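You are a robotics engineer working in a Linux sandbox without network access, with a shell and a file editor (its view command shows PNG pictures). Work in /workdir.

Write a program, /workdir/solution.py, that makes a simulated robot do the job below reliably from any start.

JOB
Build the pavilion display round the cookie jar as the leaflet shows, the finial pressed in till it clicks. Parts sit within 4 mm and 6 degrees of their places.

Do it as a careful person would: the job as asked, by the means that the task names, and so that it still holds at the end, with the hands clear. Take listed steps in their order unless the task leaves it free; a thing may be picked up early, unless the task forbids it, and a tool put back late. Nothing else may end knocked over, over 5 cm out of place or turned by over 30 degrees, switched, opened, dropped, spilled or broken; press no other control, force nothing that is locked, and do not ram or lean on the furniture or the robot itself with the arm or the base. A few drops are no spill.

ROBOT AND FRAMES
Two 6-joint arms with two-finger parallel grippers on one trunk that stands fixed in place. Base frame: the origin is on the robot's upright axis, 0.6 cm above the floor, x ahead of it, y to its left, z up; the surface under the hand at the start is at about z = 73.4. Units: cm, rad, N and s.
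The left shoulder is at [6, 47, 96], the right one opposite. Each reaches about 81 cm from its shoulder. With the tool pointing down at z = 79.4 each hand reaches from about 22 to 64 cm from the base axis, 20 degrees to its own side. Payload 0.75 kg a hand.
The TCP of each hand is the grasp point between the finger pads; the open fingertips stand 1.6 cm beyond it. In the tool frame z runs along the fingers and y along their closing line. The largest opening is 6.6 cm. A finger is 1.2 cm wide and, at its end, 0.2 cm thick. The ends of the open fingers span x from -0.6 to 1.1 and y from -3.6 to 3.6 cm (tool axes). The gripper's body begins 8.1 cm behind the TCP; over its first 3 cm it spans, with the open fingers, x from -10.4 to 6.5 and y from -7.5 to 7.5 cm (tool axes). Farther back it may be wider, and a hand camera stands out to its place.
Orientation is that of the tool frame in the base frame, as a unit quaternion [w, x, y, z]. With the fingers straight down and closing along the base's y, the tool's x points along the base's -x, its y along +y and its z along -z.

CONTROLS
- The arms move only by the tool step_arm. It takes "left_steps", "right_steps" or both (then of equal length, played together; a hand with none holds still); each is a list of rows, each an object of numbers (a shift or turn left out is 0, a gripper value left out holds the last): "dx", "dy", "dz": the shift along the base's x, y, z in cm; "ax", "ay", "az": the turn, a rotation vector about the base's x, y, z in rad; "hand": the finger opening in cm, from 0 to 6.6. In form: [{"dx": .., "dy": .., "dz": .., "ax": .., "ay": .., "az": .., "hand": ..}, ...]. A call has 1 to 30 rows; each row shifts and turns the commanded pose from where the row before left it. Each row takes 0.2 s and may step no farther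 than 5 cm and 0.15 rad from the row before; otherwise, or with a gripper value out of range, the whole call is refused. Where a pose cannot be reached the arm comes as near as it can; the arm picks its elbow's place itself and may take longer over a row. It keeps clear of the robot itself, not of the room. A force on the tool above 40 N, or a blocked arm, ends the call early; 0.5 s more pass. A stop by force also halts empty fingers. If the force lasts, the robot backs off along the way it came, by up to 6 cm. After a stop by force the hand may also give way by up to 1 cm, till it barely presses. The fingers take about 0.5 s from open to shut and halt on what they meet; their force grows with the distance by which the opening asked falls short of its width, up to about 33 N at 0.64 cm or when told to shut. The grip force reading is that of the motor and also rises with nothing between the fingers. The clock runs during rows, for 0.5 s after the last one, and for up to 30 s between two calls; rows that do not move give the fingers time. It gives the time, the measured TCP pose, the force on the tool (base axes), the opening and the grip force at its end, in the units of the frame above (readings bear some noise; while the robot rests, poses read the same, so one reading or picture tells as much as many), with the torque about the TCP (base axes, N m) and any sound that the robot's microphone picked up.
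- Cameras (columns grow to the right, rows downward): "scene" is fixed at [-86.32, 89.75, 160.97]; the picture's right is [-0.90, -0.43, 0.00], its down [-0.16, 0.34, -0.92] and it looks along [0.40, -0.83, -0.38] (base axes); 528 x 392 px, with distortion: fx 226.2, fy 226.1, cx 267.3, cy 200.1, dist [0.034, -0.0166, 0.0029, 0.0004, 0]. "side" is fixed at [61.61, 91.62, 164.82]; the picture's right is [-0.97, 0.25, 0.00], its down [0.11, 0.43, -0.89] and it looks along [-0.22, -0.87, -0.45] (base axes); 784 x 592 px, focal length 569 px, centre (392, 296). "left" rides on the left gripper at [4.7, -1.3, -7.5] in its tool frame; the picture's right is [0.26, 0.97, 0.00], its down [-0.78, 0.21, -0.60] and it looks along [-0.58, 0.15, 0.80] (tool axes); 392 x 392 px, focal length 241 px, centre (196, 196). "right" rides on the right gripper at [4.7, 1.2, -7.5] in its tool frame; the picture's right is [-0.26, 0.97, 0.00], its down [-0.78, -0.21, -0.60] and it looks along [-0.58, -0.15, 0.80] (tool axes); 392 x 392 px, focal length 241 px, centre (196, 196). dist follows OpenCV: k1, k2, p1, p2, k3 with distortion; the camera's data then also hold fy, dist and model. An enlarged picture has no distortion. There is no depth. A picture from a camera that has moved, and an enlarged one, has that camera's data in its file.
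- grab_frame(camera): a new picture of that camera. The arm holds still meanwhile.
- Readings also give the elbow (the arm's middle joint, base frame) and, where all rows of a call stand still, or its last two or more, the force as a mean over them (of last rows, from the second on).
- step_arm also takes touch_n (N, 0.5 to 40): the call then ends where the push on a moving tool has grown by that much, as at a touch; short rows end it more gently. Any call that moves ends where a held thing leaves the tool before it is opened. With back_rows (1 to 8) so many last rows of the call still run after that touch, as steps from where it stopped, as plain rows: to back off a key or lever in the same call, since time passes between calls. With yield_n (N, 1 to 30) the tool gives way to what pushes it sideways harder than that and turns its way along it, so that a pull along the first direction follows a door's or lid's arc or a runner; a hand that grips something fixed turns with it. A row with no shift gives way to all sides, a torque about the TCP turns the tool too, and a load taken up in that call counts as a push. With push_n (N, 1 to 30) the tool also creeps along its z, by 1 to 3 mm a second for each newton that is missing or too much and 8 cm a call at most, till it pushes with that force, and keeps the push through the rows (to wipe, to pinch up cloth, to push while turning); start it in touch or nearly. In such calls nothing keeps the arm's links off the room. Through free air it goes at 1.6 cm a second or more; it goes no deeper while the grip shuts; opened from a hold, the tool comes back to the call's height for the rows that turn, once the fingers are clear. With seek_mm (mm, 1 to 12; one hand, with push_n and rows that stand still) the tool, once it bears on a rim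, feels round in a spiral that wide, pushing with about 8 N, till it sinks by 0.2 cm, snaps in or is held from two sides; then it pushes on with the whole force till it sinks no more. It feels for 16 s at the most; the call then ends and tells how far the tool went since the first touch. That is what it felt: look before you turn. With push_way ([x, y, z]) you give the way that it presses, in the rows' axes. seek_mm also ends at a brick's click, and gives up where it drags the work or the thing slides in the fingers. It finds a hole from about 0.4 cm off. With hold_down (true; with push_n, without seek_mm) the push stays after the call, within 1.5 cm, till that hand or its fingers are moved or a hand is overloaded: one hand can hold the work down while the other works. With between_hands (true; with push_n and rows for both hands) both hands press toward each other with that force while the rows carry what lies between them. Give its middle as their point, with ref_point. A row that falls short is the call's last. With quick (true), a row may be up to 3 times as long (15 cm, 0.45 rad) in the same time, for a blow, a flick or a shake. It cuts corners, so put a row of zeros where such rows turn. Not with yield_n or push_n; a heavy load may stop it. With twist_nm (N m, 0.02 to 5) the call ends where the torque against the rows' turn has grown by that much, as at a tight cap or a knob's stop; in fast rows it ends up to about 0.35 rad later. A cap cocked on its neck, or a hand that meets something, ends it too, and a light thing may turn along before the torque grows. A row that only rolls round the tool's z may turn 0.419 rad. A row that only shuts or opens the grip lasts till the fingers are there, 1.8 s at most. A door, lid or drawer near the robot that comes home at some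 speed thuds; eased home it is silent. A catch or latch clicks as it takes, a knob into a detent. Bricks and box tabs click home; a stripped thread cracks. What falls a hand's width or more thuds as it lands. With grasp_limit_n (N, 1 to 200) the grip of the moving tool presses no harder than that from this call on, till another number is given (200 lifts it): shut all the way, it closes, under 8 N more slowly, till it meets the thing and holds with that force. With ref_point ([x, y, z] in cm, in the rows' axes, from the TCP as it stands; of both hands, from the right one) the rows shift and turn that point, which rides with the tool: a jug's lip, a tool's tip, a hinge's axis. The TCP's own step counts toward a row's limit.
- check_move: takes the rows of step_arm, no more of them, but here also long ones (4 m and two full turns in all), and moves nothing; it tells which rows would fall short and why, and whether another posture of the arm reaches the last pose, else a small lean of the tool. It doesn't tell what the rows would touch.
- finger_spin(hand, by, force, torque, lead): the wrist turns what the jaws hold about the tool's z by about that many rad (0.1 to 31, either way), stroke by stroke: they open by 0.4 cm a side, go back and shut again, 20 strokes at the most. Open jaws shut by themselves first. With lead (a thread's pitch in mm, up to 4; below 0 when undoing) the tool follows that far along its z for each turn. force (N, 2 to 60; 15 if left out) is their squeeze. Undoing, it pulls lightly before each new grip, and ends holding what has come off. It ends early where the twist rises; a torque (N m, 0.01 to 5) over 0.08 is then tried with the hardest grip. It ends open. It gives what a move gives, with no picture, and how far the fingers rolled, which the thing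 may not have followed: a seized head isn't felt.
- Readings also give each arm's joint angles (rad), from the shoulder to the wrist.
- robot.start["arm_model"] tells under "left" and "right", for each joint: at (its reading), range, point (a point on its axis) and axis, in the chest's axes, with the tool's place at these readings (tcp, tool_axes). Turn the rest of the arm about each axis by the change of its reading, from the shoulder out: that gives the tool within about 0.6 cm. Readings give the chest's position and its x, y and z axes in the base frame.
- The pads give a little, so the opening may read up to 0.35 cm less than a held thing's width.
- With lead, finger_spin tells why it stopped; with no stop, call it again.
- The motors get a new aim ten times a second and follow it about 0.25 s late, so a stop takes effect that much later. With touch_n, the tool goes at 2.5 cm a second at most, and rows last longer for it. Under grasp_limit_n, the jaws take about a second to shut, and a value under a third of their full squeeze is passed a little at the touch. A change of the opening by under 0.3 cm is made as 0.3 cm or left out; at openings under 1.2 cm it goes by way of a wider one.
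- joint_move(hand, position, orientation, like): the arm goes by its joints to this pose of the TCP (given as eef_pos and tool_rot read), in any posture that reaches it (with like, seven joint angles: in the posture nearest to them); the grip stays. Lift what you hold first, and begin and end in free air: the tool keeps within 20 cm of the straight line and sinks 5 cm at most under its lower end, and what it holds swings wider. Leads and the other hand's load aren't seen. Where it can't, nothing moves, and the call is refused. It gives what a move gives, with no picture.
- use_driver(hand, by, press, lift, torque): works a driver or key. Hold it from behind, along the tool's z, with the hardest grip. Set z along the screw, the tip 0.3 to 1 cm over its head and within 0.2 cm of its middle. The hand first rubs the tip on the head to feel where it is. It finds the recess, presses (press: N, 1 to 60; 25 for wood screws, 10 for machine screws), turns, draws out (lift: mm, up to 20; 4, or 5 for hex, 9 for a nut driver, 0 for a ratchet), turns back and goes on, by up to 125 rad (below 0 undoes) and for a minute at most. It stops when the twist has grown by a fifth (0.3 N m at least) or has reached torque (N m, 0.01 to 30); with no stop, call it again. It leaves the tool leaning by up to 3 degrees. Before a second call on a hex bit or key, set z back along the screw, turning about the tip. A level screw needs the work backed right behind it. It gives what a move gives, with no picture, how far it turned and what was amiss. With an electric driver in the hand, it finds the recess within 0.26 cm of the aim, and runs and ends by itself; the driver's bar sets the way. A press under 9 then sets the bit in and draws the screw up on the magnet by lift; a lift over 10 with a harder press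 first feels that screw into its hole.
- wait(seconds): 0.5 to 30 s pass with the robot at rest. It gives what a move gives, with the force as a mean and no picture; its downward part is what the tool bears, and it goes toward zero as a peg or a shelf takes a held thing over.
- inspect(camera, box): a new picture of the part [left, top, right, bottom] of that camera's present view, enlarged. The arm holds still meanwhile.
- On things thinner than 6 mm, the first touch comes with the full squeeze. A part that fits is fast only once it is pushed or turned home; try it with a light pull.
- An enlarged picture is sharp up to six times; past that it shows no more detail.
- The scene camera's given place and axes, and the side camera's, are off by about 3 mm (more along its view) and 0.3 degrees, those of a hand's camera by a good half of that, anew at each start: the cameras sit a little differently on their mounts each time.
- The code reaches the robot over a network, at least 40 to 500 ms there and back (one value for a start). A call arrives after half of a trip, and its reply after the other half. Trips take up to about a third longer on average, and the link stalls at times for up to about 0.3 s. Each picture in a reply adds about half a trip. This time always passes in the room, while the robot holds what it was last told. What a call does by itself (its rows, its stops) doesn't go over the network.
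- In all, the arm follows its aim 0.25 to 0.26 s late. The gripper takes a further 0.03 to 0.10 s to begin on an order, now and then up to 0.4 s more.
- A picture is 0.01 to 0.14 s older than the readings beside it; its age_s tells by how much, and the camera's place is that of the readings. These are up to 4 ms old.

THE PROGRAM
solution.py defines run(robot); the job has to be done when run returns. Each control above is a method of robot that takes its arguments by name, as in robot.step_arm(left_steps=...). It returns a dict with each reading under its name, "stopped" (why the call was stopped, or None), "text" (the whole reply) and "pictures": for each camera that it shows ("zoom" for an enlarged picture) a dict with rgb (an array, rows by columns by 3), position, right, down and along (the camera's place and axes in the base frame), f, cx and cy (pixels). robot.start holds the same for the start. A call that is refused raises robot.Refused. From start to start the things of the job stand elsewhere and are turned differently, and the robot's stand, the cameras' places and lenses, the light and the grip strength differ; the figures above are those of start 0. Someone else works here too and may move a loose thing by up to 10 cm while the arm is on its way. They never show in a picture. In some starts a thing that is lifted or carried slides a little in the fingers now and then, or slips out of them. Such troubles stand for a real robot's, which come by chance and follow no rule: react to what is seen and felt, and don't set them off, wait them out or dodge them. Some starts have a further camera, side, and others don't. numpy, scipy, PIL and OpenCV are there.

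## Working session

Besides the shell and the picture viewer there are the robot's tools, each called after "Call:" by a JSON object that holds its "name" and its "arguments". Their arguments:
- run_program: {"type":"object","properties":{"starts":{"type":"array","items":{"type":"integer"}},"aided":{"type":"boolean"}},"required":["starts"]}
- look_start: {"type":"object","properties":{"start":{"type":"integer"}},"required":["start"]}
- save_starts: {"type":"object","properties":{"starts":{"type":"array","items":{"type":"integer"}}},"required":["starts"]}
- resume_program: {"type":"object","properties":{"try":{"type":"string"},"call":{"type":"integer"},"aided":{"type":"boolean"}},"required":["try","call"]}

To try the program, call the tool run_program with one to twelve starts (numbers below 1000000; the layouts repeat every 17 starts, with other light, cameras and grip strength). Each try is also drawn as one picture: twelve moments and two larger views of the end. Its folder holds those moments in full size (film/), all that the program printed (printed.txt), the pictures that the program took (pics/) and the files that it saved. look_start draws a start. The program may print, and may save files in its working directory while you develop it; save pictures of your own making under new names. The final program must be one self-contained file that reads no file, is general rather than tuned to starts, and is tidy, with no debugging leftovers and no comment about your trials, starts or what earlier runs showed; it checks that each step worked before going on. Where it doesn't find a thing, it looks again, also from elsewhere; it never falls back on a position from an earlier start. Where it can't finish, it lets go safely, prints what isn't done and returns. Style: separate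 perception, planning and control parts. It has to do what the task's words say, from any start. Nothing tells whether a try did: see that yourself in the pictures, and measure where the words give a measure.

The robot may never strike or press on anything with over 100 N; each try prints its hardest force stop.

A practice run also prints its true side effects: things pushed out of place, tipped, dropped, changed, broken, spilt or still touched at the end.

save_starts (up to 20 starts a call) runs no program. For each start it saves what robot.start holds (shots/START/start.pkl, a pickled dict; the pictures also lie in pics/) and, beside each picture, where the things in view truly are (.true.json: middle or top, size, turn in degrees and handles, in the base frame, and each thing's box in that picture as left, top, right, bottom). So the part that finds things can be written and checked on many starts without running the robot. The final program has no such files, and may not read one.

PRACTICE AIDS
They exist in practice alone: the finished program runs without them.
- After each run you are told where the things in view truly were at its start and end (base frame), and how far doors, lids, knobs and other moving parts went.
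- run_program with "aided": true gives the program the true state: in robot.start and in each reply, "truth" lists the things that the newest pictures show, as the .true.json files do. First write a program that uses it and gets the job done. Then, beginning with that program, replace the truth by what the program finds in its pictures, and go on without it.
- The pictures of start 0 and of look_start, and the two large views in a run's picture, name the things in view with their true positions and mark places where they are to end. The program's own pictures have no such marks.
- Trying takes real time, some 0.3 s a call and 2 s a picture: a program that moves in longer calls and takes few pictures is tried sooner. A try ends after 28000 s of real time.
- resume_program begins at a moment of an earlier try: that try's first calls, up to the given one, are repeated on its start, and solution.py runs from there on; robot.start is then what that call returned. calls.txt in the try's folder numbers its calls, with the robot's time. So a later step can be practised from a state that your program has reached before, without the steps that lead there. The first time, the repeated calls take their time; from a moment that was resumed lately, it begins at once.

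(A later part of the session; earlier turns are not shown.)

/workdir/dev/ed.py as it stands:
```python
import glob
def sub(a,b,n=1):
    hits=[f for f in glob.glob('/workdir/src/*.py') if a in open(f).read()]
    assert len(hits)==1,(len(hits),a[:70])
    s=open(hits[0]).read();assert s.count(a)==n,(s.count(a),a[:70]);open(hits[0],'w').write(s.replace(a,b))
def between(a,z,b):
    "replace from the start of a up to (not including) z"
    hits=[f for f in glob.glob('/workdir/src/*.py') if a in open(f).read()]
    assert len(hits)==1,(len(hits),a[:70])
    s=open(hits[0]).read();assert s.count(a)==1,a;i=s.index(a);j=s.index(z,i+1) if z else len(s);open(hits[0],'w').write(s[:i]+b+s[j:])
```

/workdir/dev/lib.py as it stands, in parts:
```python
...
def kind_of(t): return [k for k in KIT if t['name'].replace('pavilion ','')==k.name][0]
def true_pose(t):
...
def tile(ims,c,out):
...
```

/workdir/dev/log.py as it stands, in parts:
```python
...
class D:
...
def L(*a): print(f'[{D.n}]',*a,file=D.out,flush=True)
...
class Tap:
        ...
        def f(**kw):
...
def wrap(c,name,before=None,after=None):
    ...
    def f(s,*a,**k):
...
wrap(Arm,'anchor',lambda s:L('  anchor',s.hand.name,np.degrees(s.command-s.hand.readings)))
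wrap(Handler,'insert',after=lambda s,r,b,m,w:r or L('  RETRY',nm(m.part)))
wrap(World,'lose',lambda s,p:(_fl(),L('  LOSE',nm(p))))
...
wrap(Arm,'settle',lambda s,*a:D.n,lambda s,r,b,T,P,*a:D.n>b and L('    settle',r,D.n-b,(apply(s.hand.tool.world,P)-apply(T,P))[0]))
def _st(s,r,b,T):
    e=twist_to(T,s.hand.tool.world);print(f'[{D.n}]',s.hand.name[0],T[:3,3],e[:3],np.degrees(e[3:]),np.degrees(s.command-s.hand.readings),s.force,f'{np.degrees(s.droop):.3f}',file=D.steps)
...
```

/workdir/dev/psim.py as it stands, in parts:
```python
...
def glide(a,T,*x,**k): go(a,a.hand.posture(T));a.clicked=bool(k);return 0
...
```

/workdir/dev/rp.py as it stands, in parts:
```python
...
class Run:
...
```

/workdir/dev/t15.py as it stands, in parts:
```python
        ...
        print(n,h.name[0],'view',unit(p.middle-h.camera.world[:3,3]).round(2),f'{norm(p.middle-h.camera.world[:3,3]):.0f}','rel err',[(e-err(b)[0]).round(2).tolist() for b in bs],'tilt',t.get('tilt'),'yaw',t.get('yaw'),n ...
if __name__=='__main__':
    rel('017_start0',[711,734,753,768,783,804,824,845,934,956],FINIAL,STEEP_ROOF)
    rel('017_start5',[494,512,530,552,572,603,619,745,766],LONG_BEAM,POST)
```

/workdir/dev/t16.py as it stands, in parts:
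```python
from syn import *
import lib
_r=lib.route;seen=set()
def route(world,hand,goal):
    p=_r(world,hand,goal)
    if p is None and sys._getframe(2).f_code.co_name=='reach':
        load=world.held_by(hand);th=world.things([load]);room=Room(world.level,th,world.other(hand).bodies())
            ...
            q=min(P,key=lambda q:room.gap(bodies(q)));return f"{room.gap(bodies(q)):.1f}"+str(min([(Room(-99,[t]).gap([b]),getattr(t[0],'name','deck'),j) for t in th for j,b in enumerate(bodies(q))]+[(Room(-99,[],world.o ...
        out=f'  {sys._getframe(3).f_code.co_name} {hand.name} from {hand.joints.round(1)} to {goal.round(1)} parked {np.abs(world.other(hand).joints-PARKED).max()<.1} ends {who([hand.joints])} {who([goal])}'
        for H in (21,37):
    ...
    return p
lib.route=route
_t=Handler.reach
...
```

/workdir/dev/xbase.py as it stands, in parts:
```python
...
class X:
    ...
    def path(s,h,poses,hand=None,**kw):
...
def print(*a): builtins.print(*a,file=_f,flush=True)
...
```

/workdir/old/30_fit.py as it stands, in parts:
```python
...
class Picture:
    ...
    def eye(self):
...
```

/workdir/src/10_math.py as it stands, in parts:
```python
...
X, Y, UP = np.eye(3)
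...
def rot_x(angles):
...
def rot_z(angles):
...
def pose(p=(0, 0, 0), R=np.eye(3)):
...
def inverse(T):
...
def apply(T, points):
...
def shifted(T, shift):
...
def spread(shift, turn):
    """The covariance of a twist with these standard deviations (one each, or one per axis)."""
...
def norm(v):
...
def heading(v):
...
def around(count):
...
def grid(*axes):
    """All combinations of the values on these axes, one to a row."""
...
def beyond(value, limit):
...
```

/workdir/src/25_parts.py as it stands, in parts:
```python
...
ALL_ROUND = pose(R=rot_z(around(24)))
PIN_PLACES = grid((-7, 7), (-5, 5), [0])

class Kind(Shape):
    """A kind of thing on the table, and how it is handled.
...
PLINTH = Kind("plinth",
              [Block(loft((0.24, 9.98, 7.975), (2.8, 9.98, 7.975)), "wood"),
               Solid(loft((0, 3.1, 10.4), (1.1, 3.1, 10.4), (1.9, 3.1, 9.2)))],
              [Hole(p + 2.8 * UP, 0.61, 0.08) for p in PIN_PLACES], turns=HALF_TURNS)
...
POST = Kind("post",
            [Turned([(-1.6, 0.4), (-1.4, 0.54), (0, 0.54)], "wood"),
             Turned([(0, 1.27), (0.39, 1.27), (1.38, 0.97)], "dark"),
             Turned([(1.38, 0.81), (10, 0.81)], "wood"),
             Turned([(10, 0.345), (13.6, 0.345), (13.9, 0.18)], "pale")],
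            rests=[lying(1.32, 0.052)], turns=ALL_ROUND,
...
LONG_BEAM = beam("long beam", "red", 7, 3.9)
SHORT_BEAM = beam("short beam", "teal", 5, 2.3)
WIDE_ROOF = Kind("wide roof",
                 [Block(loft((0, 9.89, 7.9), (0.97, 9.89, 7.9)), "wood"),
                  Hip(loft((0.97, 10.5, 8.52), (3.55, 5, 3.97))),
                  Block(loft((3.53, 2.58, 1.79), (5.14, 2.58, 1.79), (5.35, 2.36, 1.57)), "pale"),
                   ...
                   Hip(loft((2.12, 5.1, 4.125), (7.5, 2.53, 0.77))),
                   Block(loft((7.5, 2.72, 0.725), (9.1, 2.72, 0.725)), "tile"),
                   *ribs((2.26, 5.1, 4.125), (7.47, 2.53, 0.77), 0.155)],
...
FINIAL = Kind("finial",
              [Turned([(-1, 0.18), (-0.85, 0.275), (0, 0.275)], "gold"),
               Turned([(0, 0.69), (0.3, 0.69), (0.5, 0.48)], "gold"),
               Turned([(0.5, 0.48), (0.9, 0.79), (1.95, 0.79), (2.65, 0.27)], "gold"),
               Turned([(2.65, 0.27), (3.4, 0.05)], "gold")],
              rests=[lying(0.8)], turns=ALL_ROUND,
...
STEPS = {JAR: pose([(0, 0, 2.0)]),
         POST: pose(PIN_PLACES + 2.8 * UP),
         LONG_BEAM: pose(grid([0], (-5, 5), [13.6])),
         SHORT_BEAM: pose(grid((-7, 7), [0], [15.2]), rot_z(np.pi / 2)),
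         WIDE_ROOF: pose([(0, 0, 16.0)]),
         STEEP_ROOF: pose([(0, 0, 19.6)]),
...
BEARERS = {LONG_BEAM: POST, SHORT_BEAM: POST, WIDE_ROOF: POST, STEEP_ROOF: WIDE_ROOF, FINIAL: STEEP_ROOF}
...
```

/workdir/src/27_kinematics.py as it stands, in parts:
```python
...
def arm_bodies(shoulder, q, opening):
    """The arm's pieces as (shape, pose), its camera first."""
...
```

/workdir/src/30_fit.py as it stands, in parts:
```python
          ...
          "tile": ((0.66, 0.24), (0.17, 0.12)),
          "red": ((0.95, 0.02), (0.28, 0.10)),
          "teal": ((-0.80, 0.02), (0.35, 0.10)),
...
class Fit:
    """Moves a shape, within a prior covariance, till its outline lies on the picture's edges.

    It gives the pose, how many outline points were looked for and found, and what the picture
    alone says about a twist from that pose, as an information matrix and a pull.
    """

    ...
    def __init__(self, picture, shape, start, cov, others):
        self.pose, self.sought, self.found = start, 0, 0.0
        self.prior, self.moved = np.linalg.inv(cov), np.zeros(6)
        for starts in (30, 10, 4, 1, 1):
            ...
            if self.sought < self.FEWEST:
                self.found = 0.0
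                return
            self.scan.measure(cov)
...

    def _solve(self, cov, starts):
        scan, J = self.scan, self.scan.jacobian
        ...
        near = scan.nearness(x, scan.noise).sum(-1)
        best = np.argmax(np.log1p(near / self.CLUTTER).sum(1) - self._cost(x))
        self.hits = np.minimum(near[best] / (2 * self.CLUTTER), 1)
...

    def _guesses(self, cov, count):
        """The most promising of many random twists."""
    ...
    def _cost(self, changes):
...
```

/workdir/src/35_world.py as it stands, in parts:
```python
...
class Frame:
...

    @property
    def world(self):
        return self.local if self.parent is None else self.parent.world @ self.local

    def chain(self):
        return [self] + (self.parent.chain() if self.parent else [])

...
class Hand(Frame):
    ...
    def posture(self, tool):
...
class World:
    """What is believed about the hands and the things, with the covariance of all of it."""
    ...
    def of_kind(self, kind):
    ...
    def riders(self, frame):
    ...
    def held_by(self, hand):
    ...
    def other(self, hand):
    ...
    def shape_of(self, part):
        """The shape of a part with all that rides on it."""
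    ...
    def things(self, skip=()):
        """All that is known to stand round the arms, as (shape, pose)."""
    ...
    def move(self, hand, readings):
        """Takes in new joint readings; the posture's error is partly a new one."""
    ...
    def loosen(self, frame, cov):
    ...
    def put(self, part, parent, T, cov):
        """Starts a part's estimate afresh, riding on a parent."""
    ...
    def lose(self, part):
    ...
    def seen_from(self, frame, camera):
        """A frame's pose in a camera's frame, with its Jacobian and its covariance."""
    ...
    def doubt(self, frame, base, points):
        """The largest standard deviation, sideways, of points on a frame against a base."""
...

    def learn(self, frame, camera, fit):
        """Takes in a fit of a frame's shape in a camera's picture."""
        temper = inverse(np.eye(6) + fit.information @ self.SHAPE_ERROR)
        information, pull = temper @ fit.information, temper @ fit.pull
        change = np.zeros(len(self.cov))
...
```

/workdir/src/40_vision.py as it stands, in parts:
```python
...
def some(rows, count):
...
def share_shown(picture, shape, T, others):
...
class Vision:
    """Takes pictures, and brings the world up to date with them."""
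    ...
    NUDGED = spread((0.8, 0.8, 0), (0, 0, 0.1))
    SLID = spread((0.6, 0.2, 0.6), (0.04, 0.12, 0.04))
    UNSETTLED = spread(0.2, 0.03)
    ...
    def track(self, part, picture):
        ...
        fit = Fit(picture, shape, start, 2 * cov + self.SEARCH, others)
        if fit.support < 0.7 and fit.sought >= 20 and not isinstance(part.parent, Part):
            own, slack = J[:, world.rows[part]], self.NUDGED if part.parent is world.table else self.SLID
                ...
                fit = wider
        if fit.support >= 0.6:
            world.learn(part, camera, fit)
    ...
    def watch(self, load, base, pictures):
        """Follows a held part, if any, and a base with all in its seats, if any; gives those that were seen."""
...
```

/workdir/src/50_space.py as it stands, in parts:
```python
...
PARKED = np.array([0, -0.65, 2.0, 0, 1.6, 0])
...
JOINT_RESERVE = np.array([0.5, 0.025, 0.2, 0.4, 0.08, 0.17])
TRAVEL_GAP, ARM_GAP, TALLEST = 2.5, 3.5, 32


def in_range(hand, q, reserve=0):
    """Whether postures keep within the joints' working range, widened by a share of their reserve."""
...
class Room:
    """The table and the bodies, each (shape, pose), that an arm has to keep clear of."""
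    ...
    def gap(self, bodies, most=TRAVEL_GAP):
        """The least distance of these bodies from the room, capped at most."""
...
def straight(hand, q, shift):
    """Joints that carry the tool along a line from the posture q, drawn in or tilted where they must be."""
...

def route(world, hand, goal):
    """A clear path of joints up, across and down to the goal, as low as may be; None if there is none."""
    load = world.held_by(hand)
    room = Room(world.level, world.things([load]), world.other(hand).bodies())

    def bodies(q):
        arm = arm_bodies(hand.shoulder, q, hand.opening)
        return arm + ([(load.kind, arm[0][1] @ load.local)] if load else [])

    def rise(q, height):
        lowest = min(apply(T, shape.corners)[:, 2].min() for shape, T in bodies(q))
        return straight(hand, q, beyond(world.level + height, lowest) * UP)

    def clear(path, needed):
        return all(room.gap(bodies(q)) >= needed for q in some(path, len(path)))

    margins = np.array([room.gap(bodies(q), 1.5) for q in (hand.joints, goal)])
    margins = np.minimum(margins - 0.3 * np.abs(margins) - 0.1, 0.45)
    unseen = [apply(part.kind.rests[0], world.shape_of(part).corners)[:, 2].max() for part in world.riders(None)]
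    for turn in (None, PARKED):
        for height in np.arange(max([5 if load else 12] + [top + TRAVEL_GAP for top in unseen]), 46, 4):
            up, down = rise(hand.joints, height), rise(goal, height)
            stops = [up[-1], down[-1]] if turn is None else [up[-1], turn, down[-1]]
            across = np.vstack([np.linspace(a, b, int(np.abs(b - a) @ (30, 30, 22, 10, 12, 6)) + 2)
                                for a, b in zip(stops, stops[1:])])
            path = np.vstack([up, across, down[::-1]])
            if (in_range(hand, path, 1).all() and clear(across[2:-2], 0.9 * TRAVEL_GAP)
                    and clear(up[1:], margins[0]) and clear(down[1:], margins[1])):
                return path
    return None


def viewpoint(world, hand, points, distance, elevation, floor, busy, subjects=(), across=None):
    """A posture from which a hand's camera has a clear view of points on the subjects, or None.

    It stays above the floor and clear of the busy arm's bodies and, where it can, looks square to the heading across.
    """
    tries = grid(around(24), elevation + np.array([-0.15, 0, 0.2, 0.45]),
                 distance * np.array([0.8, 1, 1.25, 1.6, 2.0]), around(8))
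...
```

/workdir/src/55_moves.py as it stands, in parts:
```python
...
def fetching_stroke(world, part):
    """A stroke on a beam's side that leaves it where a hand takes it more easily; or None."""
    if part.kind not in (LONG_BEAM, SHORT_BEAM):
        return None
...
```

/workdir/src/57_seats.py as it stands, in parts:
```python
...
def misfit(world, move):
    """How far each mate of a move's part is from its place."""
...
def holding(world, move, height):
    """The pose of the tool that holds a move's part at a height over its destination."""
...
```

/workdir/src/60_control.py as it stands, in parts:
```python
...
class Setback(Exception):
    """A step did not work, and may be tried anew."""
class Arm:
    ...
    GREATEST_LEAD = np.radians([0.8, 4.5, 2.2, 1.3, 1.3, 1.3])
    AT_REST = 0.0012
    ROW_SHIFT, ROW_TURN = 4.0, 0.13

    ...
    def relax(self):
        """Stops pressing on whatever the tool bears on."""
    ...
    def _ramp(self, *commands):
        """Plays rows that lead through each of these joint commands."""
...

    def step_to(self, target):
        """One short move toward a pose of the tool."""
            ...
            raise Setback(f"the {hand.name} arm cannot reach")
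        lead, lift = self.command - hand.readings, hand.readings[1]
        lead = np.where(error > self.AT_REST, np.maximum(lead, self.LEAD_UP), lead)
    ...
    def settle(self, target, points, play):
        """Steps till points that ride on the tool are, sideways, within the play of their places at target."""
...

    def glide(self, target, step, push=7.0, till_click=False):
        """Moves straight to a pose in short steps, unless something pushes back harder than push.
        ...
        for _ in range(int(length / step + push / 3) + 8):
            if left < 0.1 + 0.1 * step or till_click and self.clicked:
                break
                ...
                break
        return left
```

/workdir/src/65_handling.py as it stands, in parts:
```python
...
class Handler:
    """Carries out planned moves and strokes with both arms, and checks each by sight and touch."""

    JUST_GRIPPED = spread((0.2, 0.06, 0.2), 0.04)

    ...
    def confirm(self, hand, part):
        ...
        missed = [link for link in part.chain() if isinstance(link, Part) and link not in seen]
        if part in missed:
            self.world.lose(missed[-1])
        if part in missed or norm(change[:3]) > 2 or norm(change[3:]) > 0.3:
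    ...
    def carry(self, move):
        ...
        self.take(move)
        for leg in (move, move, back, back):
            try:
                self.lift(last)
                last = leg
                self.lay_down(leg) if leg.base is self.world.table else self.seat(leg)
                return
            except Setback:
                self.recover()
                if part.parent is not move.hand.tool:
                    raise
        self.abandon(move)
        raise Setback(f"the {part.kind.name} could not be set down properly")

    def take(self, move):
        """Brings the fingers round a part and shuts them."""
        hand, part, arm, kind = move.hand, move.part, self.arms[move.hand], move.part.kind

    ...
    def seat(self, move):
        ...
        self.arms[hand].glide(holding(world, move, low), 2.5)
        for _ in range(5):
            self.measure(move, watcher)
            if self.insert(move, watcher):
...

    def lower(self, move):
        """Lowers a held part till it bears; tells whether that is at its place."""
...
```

```bash
cd /workdir/dev; cat > t17.py <<'E'
from rp import *
import lib
exec(open('t16.py').read().split('lib.route=route')[0].replace('from syn import *','').replace(" and sys._getframe(2).f_code.co_name=='reach'","").replace('{sys._getframe(3).f_code.co_name}',''))
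for name,n,seat in(('017_start6',293,STEPS[POST][0]),('017_start16',508,STEPS[LONG_BEAM][1])):
    w=Run(name).world(n);h=[h for h in w.hands if w.held_by(h)][0];seen.clear();print(name,route(w,h,PARKED) is not None)
E
python t17.py; cat > e1.py <<'E'
from ed import *
between('def route(world','def viewpoint','''def route(world, hand, goal):
    """A clear path of joints up, across and down to the goal, as low as may be; None if there is none."""
    load = world.held_by(hand)
    room = Room(world.level, world.things([load]), world.other(hand).bodies())

    def bodies(q):
        arm = arm_bodies(hand.shoulder, q, hand.opening)
        return arm + ([(load.kind, arm[0][1] @ load.local)] if load else [])

    def clear(path, needed):
        return in_range(hand, path, 1).all() and all(room.gap(bodies(q)) >= needed for q in some(path, len(path)))

    def rise(path, height):
        lowest = min(apply(T, shape.corners)[:, 2].min() for shape, T in bodies(path[-1]))
        return np.vstack([path, straight(hand, path[-1], beyond(world.level + height, lowest) * UP)[1:]])

    def way_out(q):
        """A short step aside, or none, from where the arm can rise straight up."""
        steps = [straight(hand, q, shift) for shift in SIDESTEPS]
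        margins = np.minimum((1.0, 0.6, 0.25), room.gap(bodies(q)) - 0.2)
        return next((step for margin in margins for step in steps if clear(rise(step, 22)[1:], margin)), None)

    out, back = way_out(hand.joints), way_out(goal)
    if out is None or back is None:
        return None
    unseen = [apply(part.kind.rests[0], world.shape_of(part).corners)[:, 2].max() for part in world.riders(None)]
    for by in ([], [PARKED]):
        for height in np.arange(max([5 if load else 12] + [top + TRAVEL_GAP for top in unseen]), 46, 4):
            up, down = rise(out, height), rise(back, height)[::-1]
            stops = [up[-1], *by, down[0]]
            across = np.vstack([np.linspace(a, b, int(np.abs(b - a) @ (30, 30, 22, 10, 12, 6)) + 2)
                                for a, b in zip(stops, stops[1:])])
            if clear(across[2:-2], 0.9 * TRAVEL_GAP):
                return np.vstack([up, across, down])
    return None


''')
sub('''TRAVEL_GAP, ARM_GAP, TALLEST = 2.5, 3.5, 32
''','''TRAVEL_GAP, ARM_GAP, TALLEST = 2.5, 3.5, 32
SIDESTEPS = np.vstack([np.zeros(3), *(rot_z(around(8)) @ step for step in ((1.5, 0, 3), (4, 0, 2)))])
''')
# put back counts as a setback
between('        for leg in (move, move, back, back):','    def take(self','''        for leg in (move, move, back, back):
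            try:
                self.lift(last)
                last = leg
                self.lay_down(leg) if leg.base is self.world.table else self.seat(leg)
                break
            except Setback:
                self.recover()
                if part.parent is not move.hand.tool:
                    raise
        else:
            self.abandon(move)
        if last is back:
            raise Setback(f"the {part.kind.name} could not be set down where it should go")

''')
sub('''        if part in missed:
            self.world.lose(missed[-1])''','''        if part in missed and part.known:
            self.world.lose(missed[-1])''')
# in-hand constraints
sub('JUST_GRIPPED = spread((0.2, 0.06, 0.2), 0.04)','JUST_GRIPPED = spread((0.2, 0.04, 0.2), (0.012, 0.04, 0.012))')
sub('SLID = spread((0.6, 0.2, 0.6), (0.04, 0.12, 0.04))','SLID = spread((0.6, 0.06, 0.6), (0.012, 0.12, 0.012))')
between('        if fit.support < 0.7 and fit.sought >= 20','        if fit.support >= 0.6:','''        if fit.sought >= 20 and not isinstance(part.parent, Part):
            own, slack = J[:, world.rows[part]], self.NUDGED if part.parent is world.table else self.SLID
            wider = Fit(picture, shape, start, cov + self.SEARCH + own @ slack @ own.T, others)
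            if wider.support > 0.8 and wider.sought > 0.7 * fit.sought and wider.strength > 1.2 * fit.strength:
                world.loosen(part, slack)
                fit = wider
        if part.kind in BEAMS and part.parent is world.table:
            rolled = Fit(picture, shape, fit.pose @ QUARTER_ROLL, 2 * cov + self.SEARCH, others)
            if rolled.support > 0.8 and rolled.holes > fit.holes + 4:
                part.local, fit = part.local @ QUARTER_ROLL, rolled
''')
sub('''        self.pose, self.sought, self.found = start, 0, 0.0
''','''        self.pose = start
''')
sub('''                self.found = 0.0
                return''','''                self.support = self.strength = self.holes = 0.0
                return''')
between('    @property\n    def support','    def _solve','''    @property
    def merit(self):
        """Ranks rival fits of one thing. Holes count most, as they tell which way round it lies."""
        return (self.support - 0.6) * self.sought + 3 * self.holes if self.support else -np.inf

''')
between('        best = np.argmax(np.log1p(near','    def _guesses','''        evidence = np.log1p(near / self.CLUTTER)
        best = np.argmax(evidence.sum(1) - self._cost(x))
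        self.hits = np.minimum(near[best] / (2 * self.CLUTTER), 1)
        self.support, self.strength = self.hits.mean(), evidence[best].mean()
        self.holes = (self.hits[scan.materials == "dark"] - 0.6).sum()
        self.information = information[best]
        return x[best]

''')
sub('''    It gives the pose, how many outline points were looked for and found, and what the picture
    alone says about a twist from that pose, as an information matrix and a pull.''','''    It gives the pose, and what the picture alone says about a twist from it, as an information matrix
    and a pull. sought: the number of outline points looked for. support: the share of them that was
    found. strength: how clear their edges are. holes: the evidence for the shape's holes, or against.''')
sub('''PIN_PLACES = grid(''','''QUARTER_ROLL = pose(R=rot_x(np.pi / 2))
PIN_PLACES = grid(''')
sub('''WIDE_ROOF = Kind(''','''BEAMS = (LONG_BEAM, SHORT_BEAM)
WIDE_ROOF = Kind(''')
sub('not in (LONG_BEAM, SHORT_BEAM)','not in BEAMS')
# depth from apparent size is biased
sub('''    def learn(self, frame, camera, fit):
        """Takes in a fit of a frame's shape in a camera's picture."""
        temper = inverse(np.eye(6) + fit.information @ self.SHAPE_ERROR)''','''    def learn(self, frame, camera, fit):
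        """Takes in a fit of a frame's shape in a camera's picture. Its size there tells its distance only roughly."""
        depth = np.r_[0.05 * fit.pose[:3, 3] / fit.shape.radius, 0, 0, 0]
        temper = inverse(np.eye(6) + fit.information @ (self.SHAPE_ERROR + np.outer(depth, depth)))''')
sub('''        self.pose = start
''','''        self.shape, self.pose = shape, start
''')
sub('(9.1, 2.72, 0.725)), "tile")','(9.1, 2.72, 0.725)), "ridge")')
sub('''          "red": ((''','''          "ridge": ((0.66, 0.2), (0.19, 0.14)),
          "red": ((''')
E
python e1.py; python t17.py; grep -n "def doubt" -A4 ../src/35_world.py; grep -c "doubt(" ../src/*.py | grep -v ":0"
```

```text
017_start6 True
   right from [ 1.2  0.8  1.4 -0.5  0.8  1.4] to [ 0.  -0.6  2.   0.   1.6  0. ] parked True ends 0.1('long beam', 1) 2.5('arm', 0)
     H21 bad [] [] up -0.0('long beam', 1) down 2.5('arm', 0) across 2.5('arm', 0)
     H37 bad [] [] up -0.1('long beam', 1) down 2.5('arm', 0) across 2.5('arm', 0)
017_start16 False
017_start6 True
017_start16 True
179:    def doubt(self, frame, base, points):
180-        """The largest standard deviation, sideways, of points on a frame against a base."""
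181-        rows = [self.jacobian(frame, base, point)[:2] for point in points]
182-        return np.sqrt(max(np.linalg.eigvalsh(J @ self.cov @ J.T)[-1] for J in rows))
183-
../src/35_world.py:1
```

```bash
cd /workdir/dev; cat > e1.py <<'E'
from ed import *
between('    def doubt(self','    def learn(','')
between('    def way_out(q):','    unseen = [','''    def way_out(q):
        """A short step aside, or none, from where the arm can rise straight up."""
        steps = [straight(hand, q, shift) for shift in SIDESTEPS]
        margins = np.minimum((1.0, 0.6, least), room.gap(bodies(q)) - 0.2)
        return next((step for margin in margins for step in steps if clear(rise(step, 20)[1:], margin)), steps[0])

    least = min(room.gap(bodies(q), 0.45) for q in (hand.joints, goal)) - 0.2
    out, back = way_out(hand.joints), way_out(goal)
''')
sub('''            if clear(across[2:-2], 0.9 * TRAVEL_GAP):
''','''            if clear(across[2:-2], 0.9 * TRAVEL_GAP) and clear(np.vstack([up, down]), least):
''')
between('        for _ in range(5):\n            self.measure','    def lower(','''        sight = heading(part.middle - (watcher or hand).camera.world[:3, 3])
        for aside in self.PROBES @ rot_z(sight).T:
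            self.measure(move, watcher)
            if self.insert(move, watcher, aside):
                return self.let_go(move, watcher)
            self.lift(move)
        raise Setback(f"the {part.kind.name} would not go in")

    def insert(self, move, watcher, aside):
        """Lines a held part up just over its seat, starts it in, and takes it home if it has entered."""
        world, arm, part, kind = self.world, self.arms[move.hand], move.part, move.part.kind

        def aim(height):
            return shifted(holding(world, move, kind.lead + height), aside)

        arm.settle(aim(max(misfit(world, move)[:, 2].mean() - kind.lead, 1)), apply(part.local, kind.mates), 0.4)
        arm.glide(aim(0.6), 1.2)
        self.measure(move, watcher)
        arm.settle(aim(0.35), apply(part.local, kind.mates), kind.play)
        arm.glide(aim(-0.45), 0.3, 4)
        self.measure(move, watcher)
        off = misfit(world, move)
        if norm(off[:, :2]).max() > 0.5 or off[:, 2].max() > kind.lead - 0.15:
            return False
        if kind is FINIAL:
            return arm.press(off[:, 2].mean() + 1.2)
        return self.lower(move)

''')
sub('''    JUST_GRIPPED = spread((0.2, 0.04, 0.2), (0.012, 0.04, 0.012))
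''','''    JUST_GRIPPED = spread((0.2, 0.04, 0.2), (0.012, 0.04, 0.012))
    # Where to aim, try after try, from where a seat seems to be: x is along the line of sight.
    PROBES = 0.17 * np.array([0 * X, 0 * X, X, -X, Y, -Y])
''')
between('    def step_to(self','        lead, lift = self','''    def _error(self, target):
        error = self.hand.posture(target) - self.hand.joints
        if not np.abs(error).max() < 0.6:
            raise Setback(f"the {self.hand.name} arm cannot reach")
        return error

    def step_to(self, target):
        """One short move toward a pose of the tool."""
        hand, error = self.hand, self._error(target)
''')
sub('push=7.0, till_click=False):','push=7.0):')
sub(' or till_click and self.clicked:',':')
sub('''        return left

''','''        return left

    def press(self, depth):
        """Presses straight down, ever harder but no deeper than this, till something clicks; tells whether it did."""
        start = self.hand.tool.world
        for _ in range(40):
            sunk = (start - self.hand.tool.world)[2, 3]
            if self.clicked or sunk > depth or norm(self.force) > self.HARDEST_PRESS:
                break
            self._ramp(self.command + self._error(shifted(start, -(sunk + 0.25) * UP)))
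        self.relax()
        return self.clicked

''')
sub('''    AT_REST = 0.0012
''','''    AT_REST, HARDEST_PRESS = 0.0012, 35
''')
s=open('log.py').read()
s=s.replace("lambda s,r,b,m,w:r or L('  RETRY'","lambda s,r,b,m,w,a:r or L('  RETRY'")
s=s.replace("def _st(","""wrap(Arm,'press',lambda s,d:setattr(D,'press',(s,s.hand.tool.world,[])),lambda s,r,b,d:(L('  press',r,*D.press[2]),setattr(D,'press',None)))
D.press=None
wrap(Arm,'_ramp',after=lambda s,*a:D.press and D.press[2].append(f"{(D.press[1]-s.hand.tool.world)[2,3]:.2f}:{norm(s.force[:2]):.0f},{s.force[2]:.0f}"))
def _st(""")
open('log.py','w').write(s)
E
python e1.py; cat > reg.py <<'E'
# replays every SET phase with the present perception; prints the error of part against seat
import sys,re
from rp import *
import lib
def phases(name):
    out=[];cur=None
    for l in open(f'../runs/{name}/out.txt'):
        m=re.match(r'\[(\d+)\] +(\w+)',l)
        if not m: continue
        n=int(m[1])
        if m[2]=='held': fresh=True
        if m[2]=='SET' and fresh: cur=[n,[]];out.append(cur);fresh=False
        if m[2] in('letgo','LAY','SETBACK'): cur=None
        if m[2]=='misfit' and cur: cur[1].append(n)
    return [c for c in out if c[1]]
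def replay(R,n0,ms,kinds):
    ns=[n for n in sorted(R.files) if n0<n<=ms[:6][-1]];w=R.world(ns[0]);V=Vision(None,w);h=[h for h in w.hands if w.held_by(h)][0];p=w.held_by(h)
    if kinds and p.kind.name.split()[0] not in kinds: return p,[]
    w.put(p,h.tool,p.world,Handler.JUST_GRIPPED);res=[];pend=[]
    for n in ns:
        w2=R.world(n)
        for a,b in zip(w.hands,w2.hands): w.move(a,b.readings);a.opening=b.opening
        pic=R.pic(n,w)[1];w.loosen(pic.hand.tool,World.READING_ERROR);pend.insert(0,pic)
        if n+1 in ms: continue
        V.watch(p,None if n==ns[0] else w.plinth,pend);pend=[]
        if n in ms[1:]:
            tr=R.snaps[n]['truth']+R.snaps[n-1].get('truth',[])
            def err(q):
                c=[t for t in tr if kind_of(t) is q.kind and norm(t['centre']-q.middle)<2.5]
                if not c: return np.full(3,np.nan)
                return (q.world-true_pose(c[0]))[:3,3] if q.kind is PLINTH else q.middle-c[0]['centre']
            bs=sorted(w.of_kind(BEARERS.get(p.kind,PLINTH)),key=lambda b:norm(b.middle-p.middle))[:len(p.kind.mates)]
            e=err(p)-np.nanmean([err(b) for b in bs],0);res.append(rot_z(-heading(p.middle-pic.hand.camera.world[:3,3]))@e)
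    return p,res
if __name__=='__main__':
    import warnings;warnings.simplefilter('ignore')
    exec(os.environ.get('X',''));kinds=os.environ.get('K','').split();A={}
    for name in sys.argv[1:]:
        R=Run(name)
        for n0,ms in phases(name):
            if (name,n0>460)==('017_start5',True): continue
            p,res=replay(R,n0,ms,kinds)
            if res: A.setdefault(p.kind.name,[]).append((np.nanmean(res,0),name[9:]+'@'+str(n0)))
    for k,v in A.items():
        v=[x for x in v if np.isfinite(x[0]).all()];E=np.array([e for e,_ in v]);print(f'{k:11}',len(E),'mean',E.mean(0).round(2),'rms',np.sqrt((E**2).mean(0)).round(2),'worst',*[(n,e.round(2).tolist()) for e,n in sorted(v,key=lambda x:-norm(x[0][:2]))[:2]])
E
RUNS=$(ls ../runs | grep ^017); sed -i "s#glob.glob('/workdir/src/\*.py')#glob.glob(os.environ.get('SRC','/workdir/src')+'/*.py')#" lib.py
time (SRC=/workdir/old/src_ctx5 python reg.py $RUNS > /tmp/a.txt 2>&1 & python reg.py $RUNS > /tmp/b.txt 2>&1; wait); cat /tmp/a.txt; echo; cat /tmp/b.txt
```

```text
cookie jar  12 mean [ 0.02  0.01 -0.01] rms [0.05 0.05 0.05] worst ('2@160', [0.04, 0.1, -0.02]) ('12@68', [-0.05, 0.08, -0.01])
post        47 mean [-0.02  0.03  0.02] rms [0.06 0.06 0.05] worst ('8@315', [-0.2, 0.04, 0.0]) ('2@425', [0.08, 0.12, 0.03])
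long beam   23 mean [-0.02  0.01  0.02] rms [0.1  0.04 0.05] worst ('3@522', [-0.21, 0.09, 0.07]) ('3@436', [-0.21, -0.01, 0.08])
short beam  22 mean [ 0.03 -0.01  0.  ] rms [0.05 0.03 0.03] worst ('3@569', [0.14, -0.03, 0.0]) ('9@578', [0.09, 0.03, -0.03])
wide roof   11 mean [-0.22  0.01  0.09] rms [0.22 0.03 0.11] worst ('0@567', [-0.32, -0.04, 0.17]) ('1@714', [-0.25, 0.03, 0.19])
steep roof  11 mean [-0.04 -0.   -0.11] rms [0.07 0.05 0.11] worst ('1@759', [-0.13, 0.05, -0.1]) ('0@607', [-0.11, -0.07, -0.13])
finial      12 mean [ 0.1  -0.01 -0.04] rms [0.16 0.04 0.05] worst ('8@844', [0.33, -0.01, -0.07]) ('0@688', [0.25, -0.03, -0.01])

cookie jar  12 mean [0.02 0.01 0.01] rms [0.05 0.06 0.04] worst ('2@160', [0.04, 0.1, -0.0]) ('8@94', [0.04, -0.09, -0.01])
post        47 mean [-0.    0.03  0.01] rms [0.06 0.06 0.04] worst ('8@315', [-0.17, 0.04, -0.02]) ('8@197', [0.15, 0.02, -0.02])
long beam   23 mean [0.01 0.02 0.01] rms [0.08 0.04 0.03] worst ('3@436', [-0.15, 0.08, -0.02]) ('0@430', [0.14, 0.0, 0.03])
short beam  22 mean [ 0.02 -0.01  0.01] rms [0.05 0.03 0.03] worst ('14@594', [-0.09, -0.07, 0.05]) ('3@615', [0.1, 0.04, 0.01])
wide roof   11 mean [-0.18  0.01  0.07] rms [0.18 0.03 0.08] worst ('2@767', [-0.22, -0.03, 0.07]) ('0@567', [-0.22, -0.04, 0.12])
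steep roof  11 mean [ 0.06  0.   -0.14] rms [0.07 0.04 0.15] worst ('11@633', [0.11, 0.06, -0.12]) ('12@847', [0.12, -0.0, -0.13])
finial      12 mean [ 0.02 -0.    0.01] rms [0.06 0.04 0.03] worst ('0@688', [0.18, -0.02, 0.02]) ('0@917', [0.09, 0.01, -0.02])
real	2m34.070s
user	4m7.209s
sys	0m1.112s
```

```bash
cd /workdir/dev; cat > t18.py <<'E'
from reg import *
ims=[]
for name,n0 in(('017_start0',567),('017_start2',767)):
    R=Run(name);ms=[m for a,m in phases(name) if a==n0][0]
    for n in(ms[0],):
        w,pic=R.pic(n);V=Vision(None,w);p=w.of_kind(WIDE_ROOF)[0];s,J,c=w.seen_from(p,pic.hand.camera);f=Fit(pic,p.kind,s,2*c+V.SEARCH*9,V.bodies(pic,[p]))
        ims.append(draw(pic,[f],1));sc=f.scan
        P=apply(inverse(f.pose),sc.points)
        for r in np.unique(sc.runs):
            k=sc.runs==r;j=np.argmax(sc.scores[k]*np.exp(-sc.offsets[k]**2/18),1);o=sc.offsets[k][np.arange(k.sum()),j]/sc.scale[k]
            if k.sum()>2: print(P[k][0].round(1),P[k][-1].round(1),k.sum(),np.median(o).round(3))
        print()
tile(ims,2,'/tmp/m.jpg')
E
python t18.py
```

```text
[-9.9 -7.6 -0.1] [-9.8  7.5 -0.1] 38 -0.081
[-9.5  7.8 -0.1] [ 9.6  7.8 -0.1] 47 -0.115
[-10.5  -7.9   0.9] [-10.4   7.8   0.8] 39 -0.047
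[-9.7  8.5  0.8] [9.9 8.4 0.8] 48 -0.095
[-4.3 -4.   3.4] [-1.4 -4.   3.4] 8 0.096
[ 5.  -0.9  3.4] [5.  3.2 3.4] 11 0.086
[-2.6 -1.9  3.7] [-2.6 -1.9  4.7] 4 -0.028
[2.6 1.7 3.7] [2.6 1.7 4.7] 4 0.014
[-2.  -1.6  5.2] [ 1.3 -1.6  5.2] 9 0.146
[-10.5  -8.5   0.8] [-10.6  -8.5   1.1] 3 -0.065
[-10.4  -8.5   1.2] [-5.2 -4.2  3.4] 18 0.078
[-10.4   8.5   0.8] [-10.4   8.4   0.8] 3 0.205
[10.6  8.5  1.1] [10.5  8.5  0.8] 3 -0.17
[10.4  8.3  1.1] [5.3 4.  3.4] 18 0.106

[-9.9 -7.6 -0.1] [-9.9  7.6 -0. ] 35 -0.064
[-9.6 -7.9 -0.1] [-2.  -7.9 -0.1] 18 -0.06
[-10.5  -7.8   0.9] [-10.5   7.8   0.9] 36 -0.042
[-9.8 -8.5  0.9] [-2.7 -8.5  0.9] 17 -0.053
[-4.3  4.   3.5] [-1.2  4.   3.5] 8 0.045
[ 5.  -3.2  3.5] [5.  0.2 3.5] 9 0.067
[-2.6  1.8  3.8] [-2.6  1.8  4.8] 3 -0.047
[ 2.6 -1.8  3.8] [ 2.6 -1.8  4.7] 3 0.016
[-2.1  1.6  5.3] [2.  1.6 5.3] 10 0.062
[-10.4  -8.6   0.9] [-10.6  -8.4   1. ] 3 -0.067
[-10.6   8.5   1.1] [-10.5   8.4   0.9] 3 -0.033
[-10.4   8.4   1.2] [-5.3  4.2  3.5] 13 0.066
[ 5.8 -4.7  3.2] [ 5.2 -4.1  3.5] 3 0.088
```

View /tmp/m.jpg

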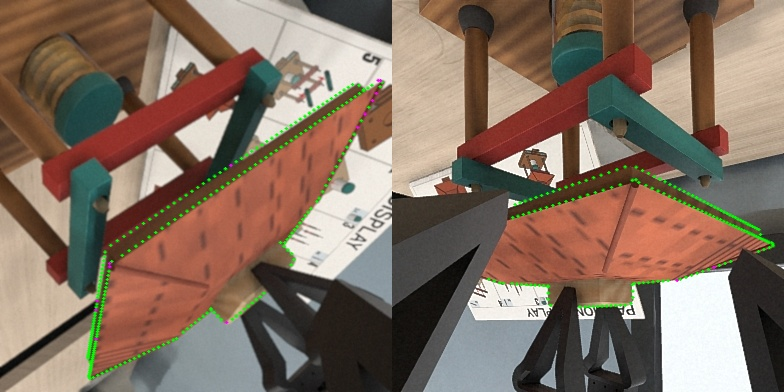

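```bash
cd /workdir/dev; RUNS=$(ls ../runs | grep ^017); v(){ rm -rf /tmp/v$1; cp -r ../src /tmp/v$1; sed -i "$2" /tmp/v$1/25_parts.py; echo "$2"> /tmp/v$1.txt; SRC=/tmp/v$1 K="wide steep" python reg.py $RUNS | cut -c1-70 >> /tmp/v$1.txt; }
(v 1 's/9.89, 7.9)/10, 8)/g' & v 2 's/10.5, 8.52)/10.6, 8.6)/g'; wait); (v 3 's/9.89, 7.9)/10, 8)/g; s/10.5, 8.52)/10.6, 8.6)/g' & v 4 's/9.89, 7.9)/9.97, 7.97)/g; s/(0.97, 10.5, 8.52)/(0.97, 10.57, 8.57)/g; s/(3.55, 5, 3.97)/(3.59, 5, 4)/'; wait); cat /tmp/v[1-4].txt
```

```text
s/9.89, 7.9)/10, 8)/g
wide roof   11 mean [-0.1   0.01  0.06] rms [0.11 0.04 0.08] worst ('1
steep roof  11 mean [ 0.06  0.01 -0.15] rms [0.07 0.05 0.15] worst ('1
s/10.5, 8.52)/10.6, 8.6)/g
wide roof   11 mean [-0.07  0.02  0.04] rms [0.08 0.04 0.06] worst ('2
steep roof  11 mean [ 0.03 -0.01 -0.11] rms [0.05 0.05 0.12] worst ('8
s/9.89, 7.9)/10, 8)/g; s/10.5, 8.52)/10.6, 8.6)/g
wide roof   11 mean [0.01 0.02 0.03] rms [0.04 0.04 0.05] worst ('9@70
steep roof  11 mean [ 0.02 -0.   -0.12] rms [0.05 0.05 0.12] worst ('0
s/9.89, 7.9)/9.97, 7.97)/g; s/(0.97, 10.5, 8.52)/(0.97, 10.57, 8.57)/g; s/(3.55, 5, 3.97)/(3.59, 5, 4)/
wide roof   11 mean [-0.08  0.02  0.05] rms [0.08 0.04 0.06] worst ('1
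steep roof  11 mean [ 0.03  0.   -0.13] rms [0.05 0.04 0.13] worst ('6
```

```bash
cd /workdir/dev; cp /tmp/v3/25_parts.py ../src/; cat > t19.py <<'E'
from rp import *
res=[]
for name in sys.argv[1:]:
    R=Run(name)
    for n in sorted(R.files):
        w,pic=R.pic(n);V=Vision(None,w)
        for p in w.riders(w.table):
            if p.kind in BEAMS:
                s,J,c=w.seen_from(p,pic.hand.camera);ot=V.bodies(pic,[p])
                if not share_shown(pic,p.kind,s,ot): continue
                if abs(p.world[2,2])<.5: s=s@QUARTER_ROLL
                f=Fit(pic,p.kind,s,2*c+V.SEARCH,ot);g=Fit(pic,p.kind,f.pose@QUARTER_ROLL,2*c+V.SEARCH,ot)
                if max(f.support,g.support)>.8: res.append((f.holes-g.holes,norm(s[:3,3]),name[9:],n,p.kind.name[0],round(f.holes,1),round(g.holes,1),round(f.support,2),round(g.support,2)))
d=np.array([r[:2] for r in res])
for a,b in((0,15),(15,22),(22,35),(35,99)):
    k=(d[:,1]>a)&(d[:,1]<=b);print(a,b,k.sum(),np.percentile(d[k,0],[0,2,10,25,50,90]).round(1))
print(*[' '.join(str(round(x,1) if isinstance(x,float) else x) for x in r) for r in sorted(res)[:4]],sep='; ')
E
(python t19.py 017_start{0,1,2,3,5,6} > /tmp/a.txt 2>&1 & python t19.py 017_start{8,9,11,12,14,16} > /tmp/b.txt 2>&1; wait); cat /tmp/a.txt /tmp/b.txt
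```

```text
0 15 116 [-3.6 -0.7  2.   2.8  4.   8.4]
15 22 40 [-1.3 -0.3  0.   1.   3.4  7.2]
22 35 179 [-0.4  0.   0.7  4.   6.5  9.8]
35 99 622 [-12.   -4.7  -1.4   1.6   4.5   9.7]
-12.0 61.5 1 45 l -12.0 0.0 0.5 1.0; -11.5 43.8 5 49 l -11.5 0.0 0.6 0.8; -9.6 45.5 5 53 l -9.6 0.0 0.8 1.0; -9.2 52.7 2 41 l -9.2 0.0 0.6 1.0
0 15 97 [-0.9  0.   2.4  3.2  4.   7.8]
15 22 50 [0.  0.  1.6 4.  6.2 8.2]
22 35 179 [-2.5  0.   0.   2.7  7.2 13.6]
35 99 577 [-12.   -2.7   0.    3.7   5.9  10.2]
-12.0 50.9 8 38 l -12.0 0.0 0.4 0.9; -6.0 56.0 14 599 s -6.0 0.0 0.8 1.0; -6.0 56.1 8 237 l -6.0 0.0 0.7 0.9; -4.8 55.0 8 240 l -4.8 0.0 0.7 1.0
```

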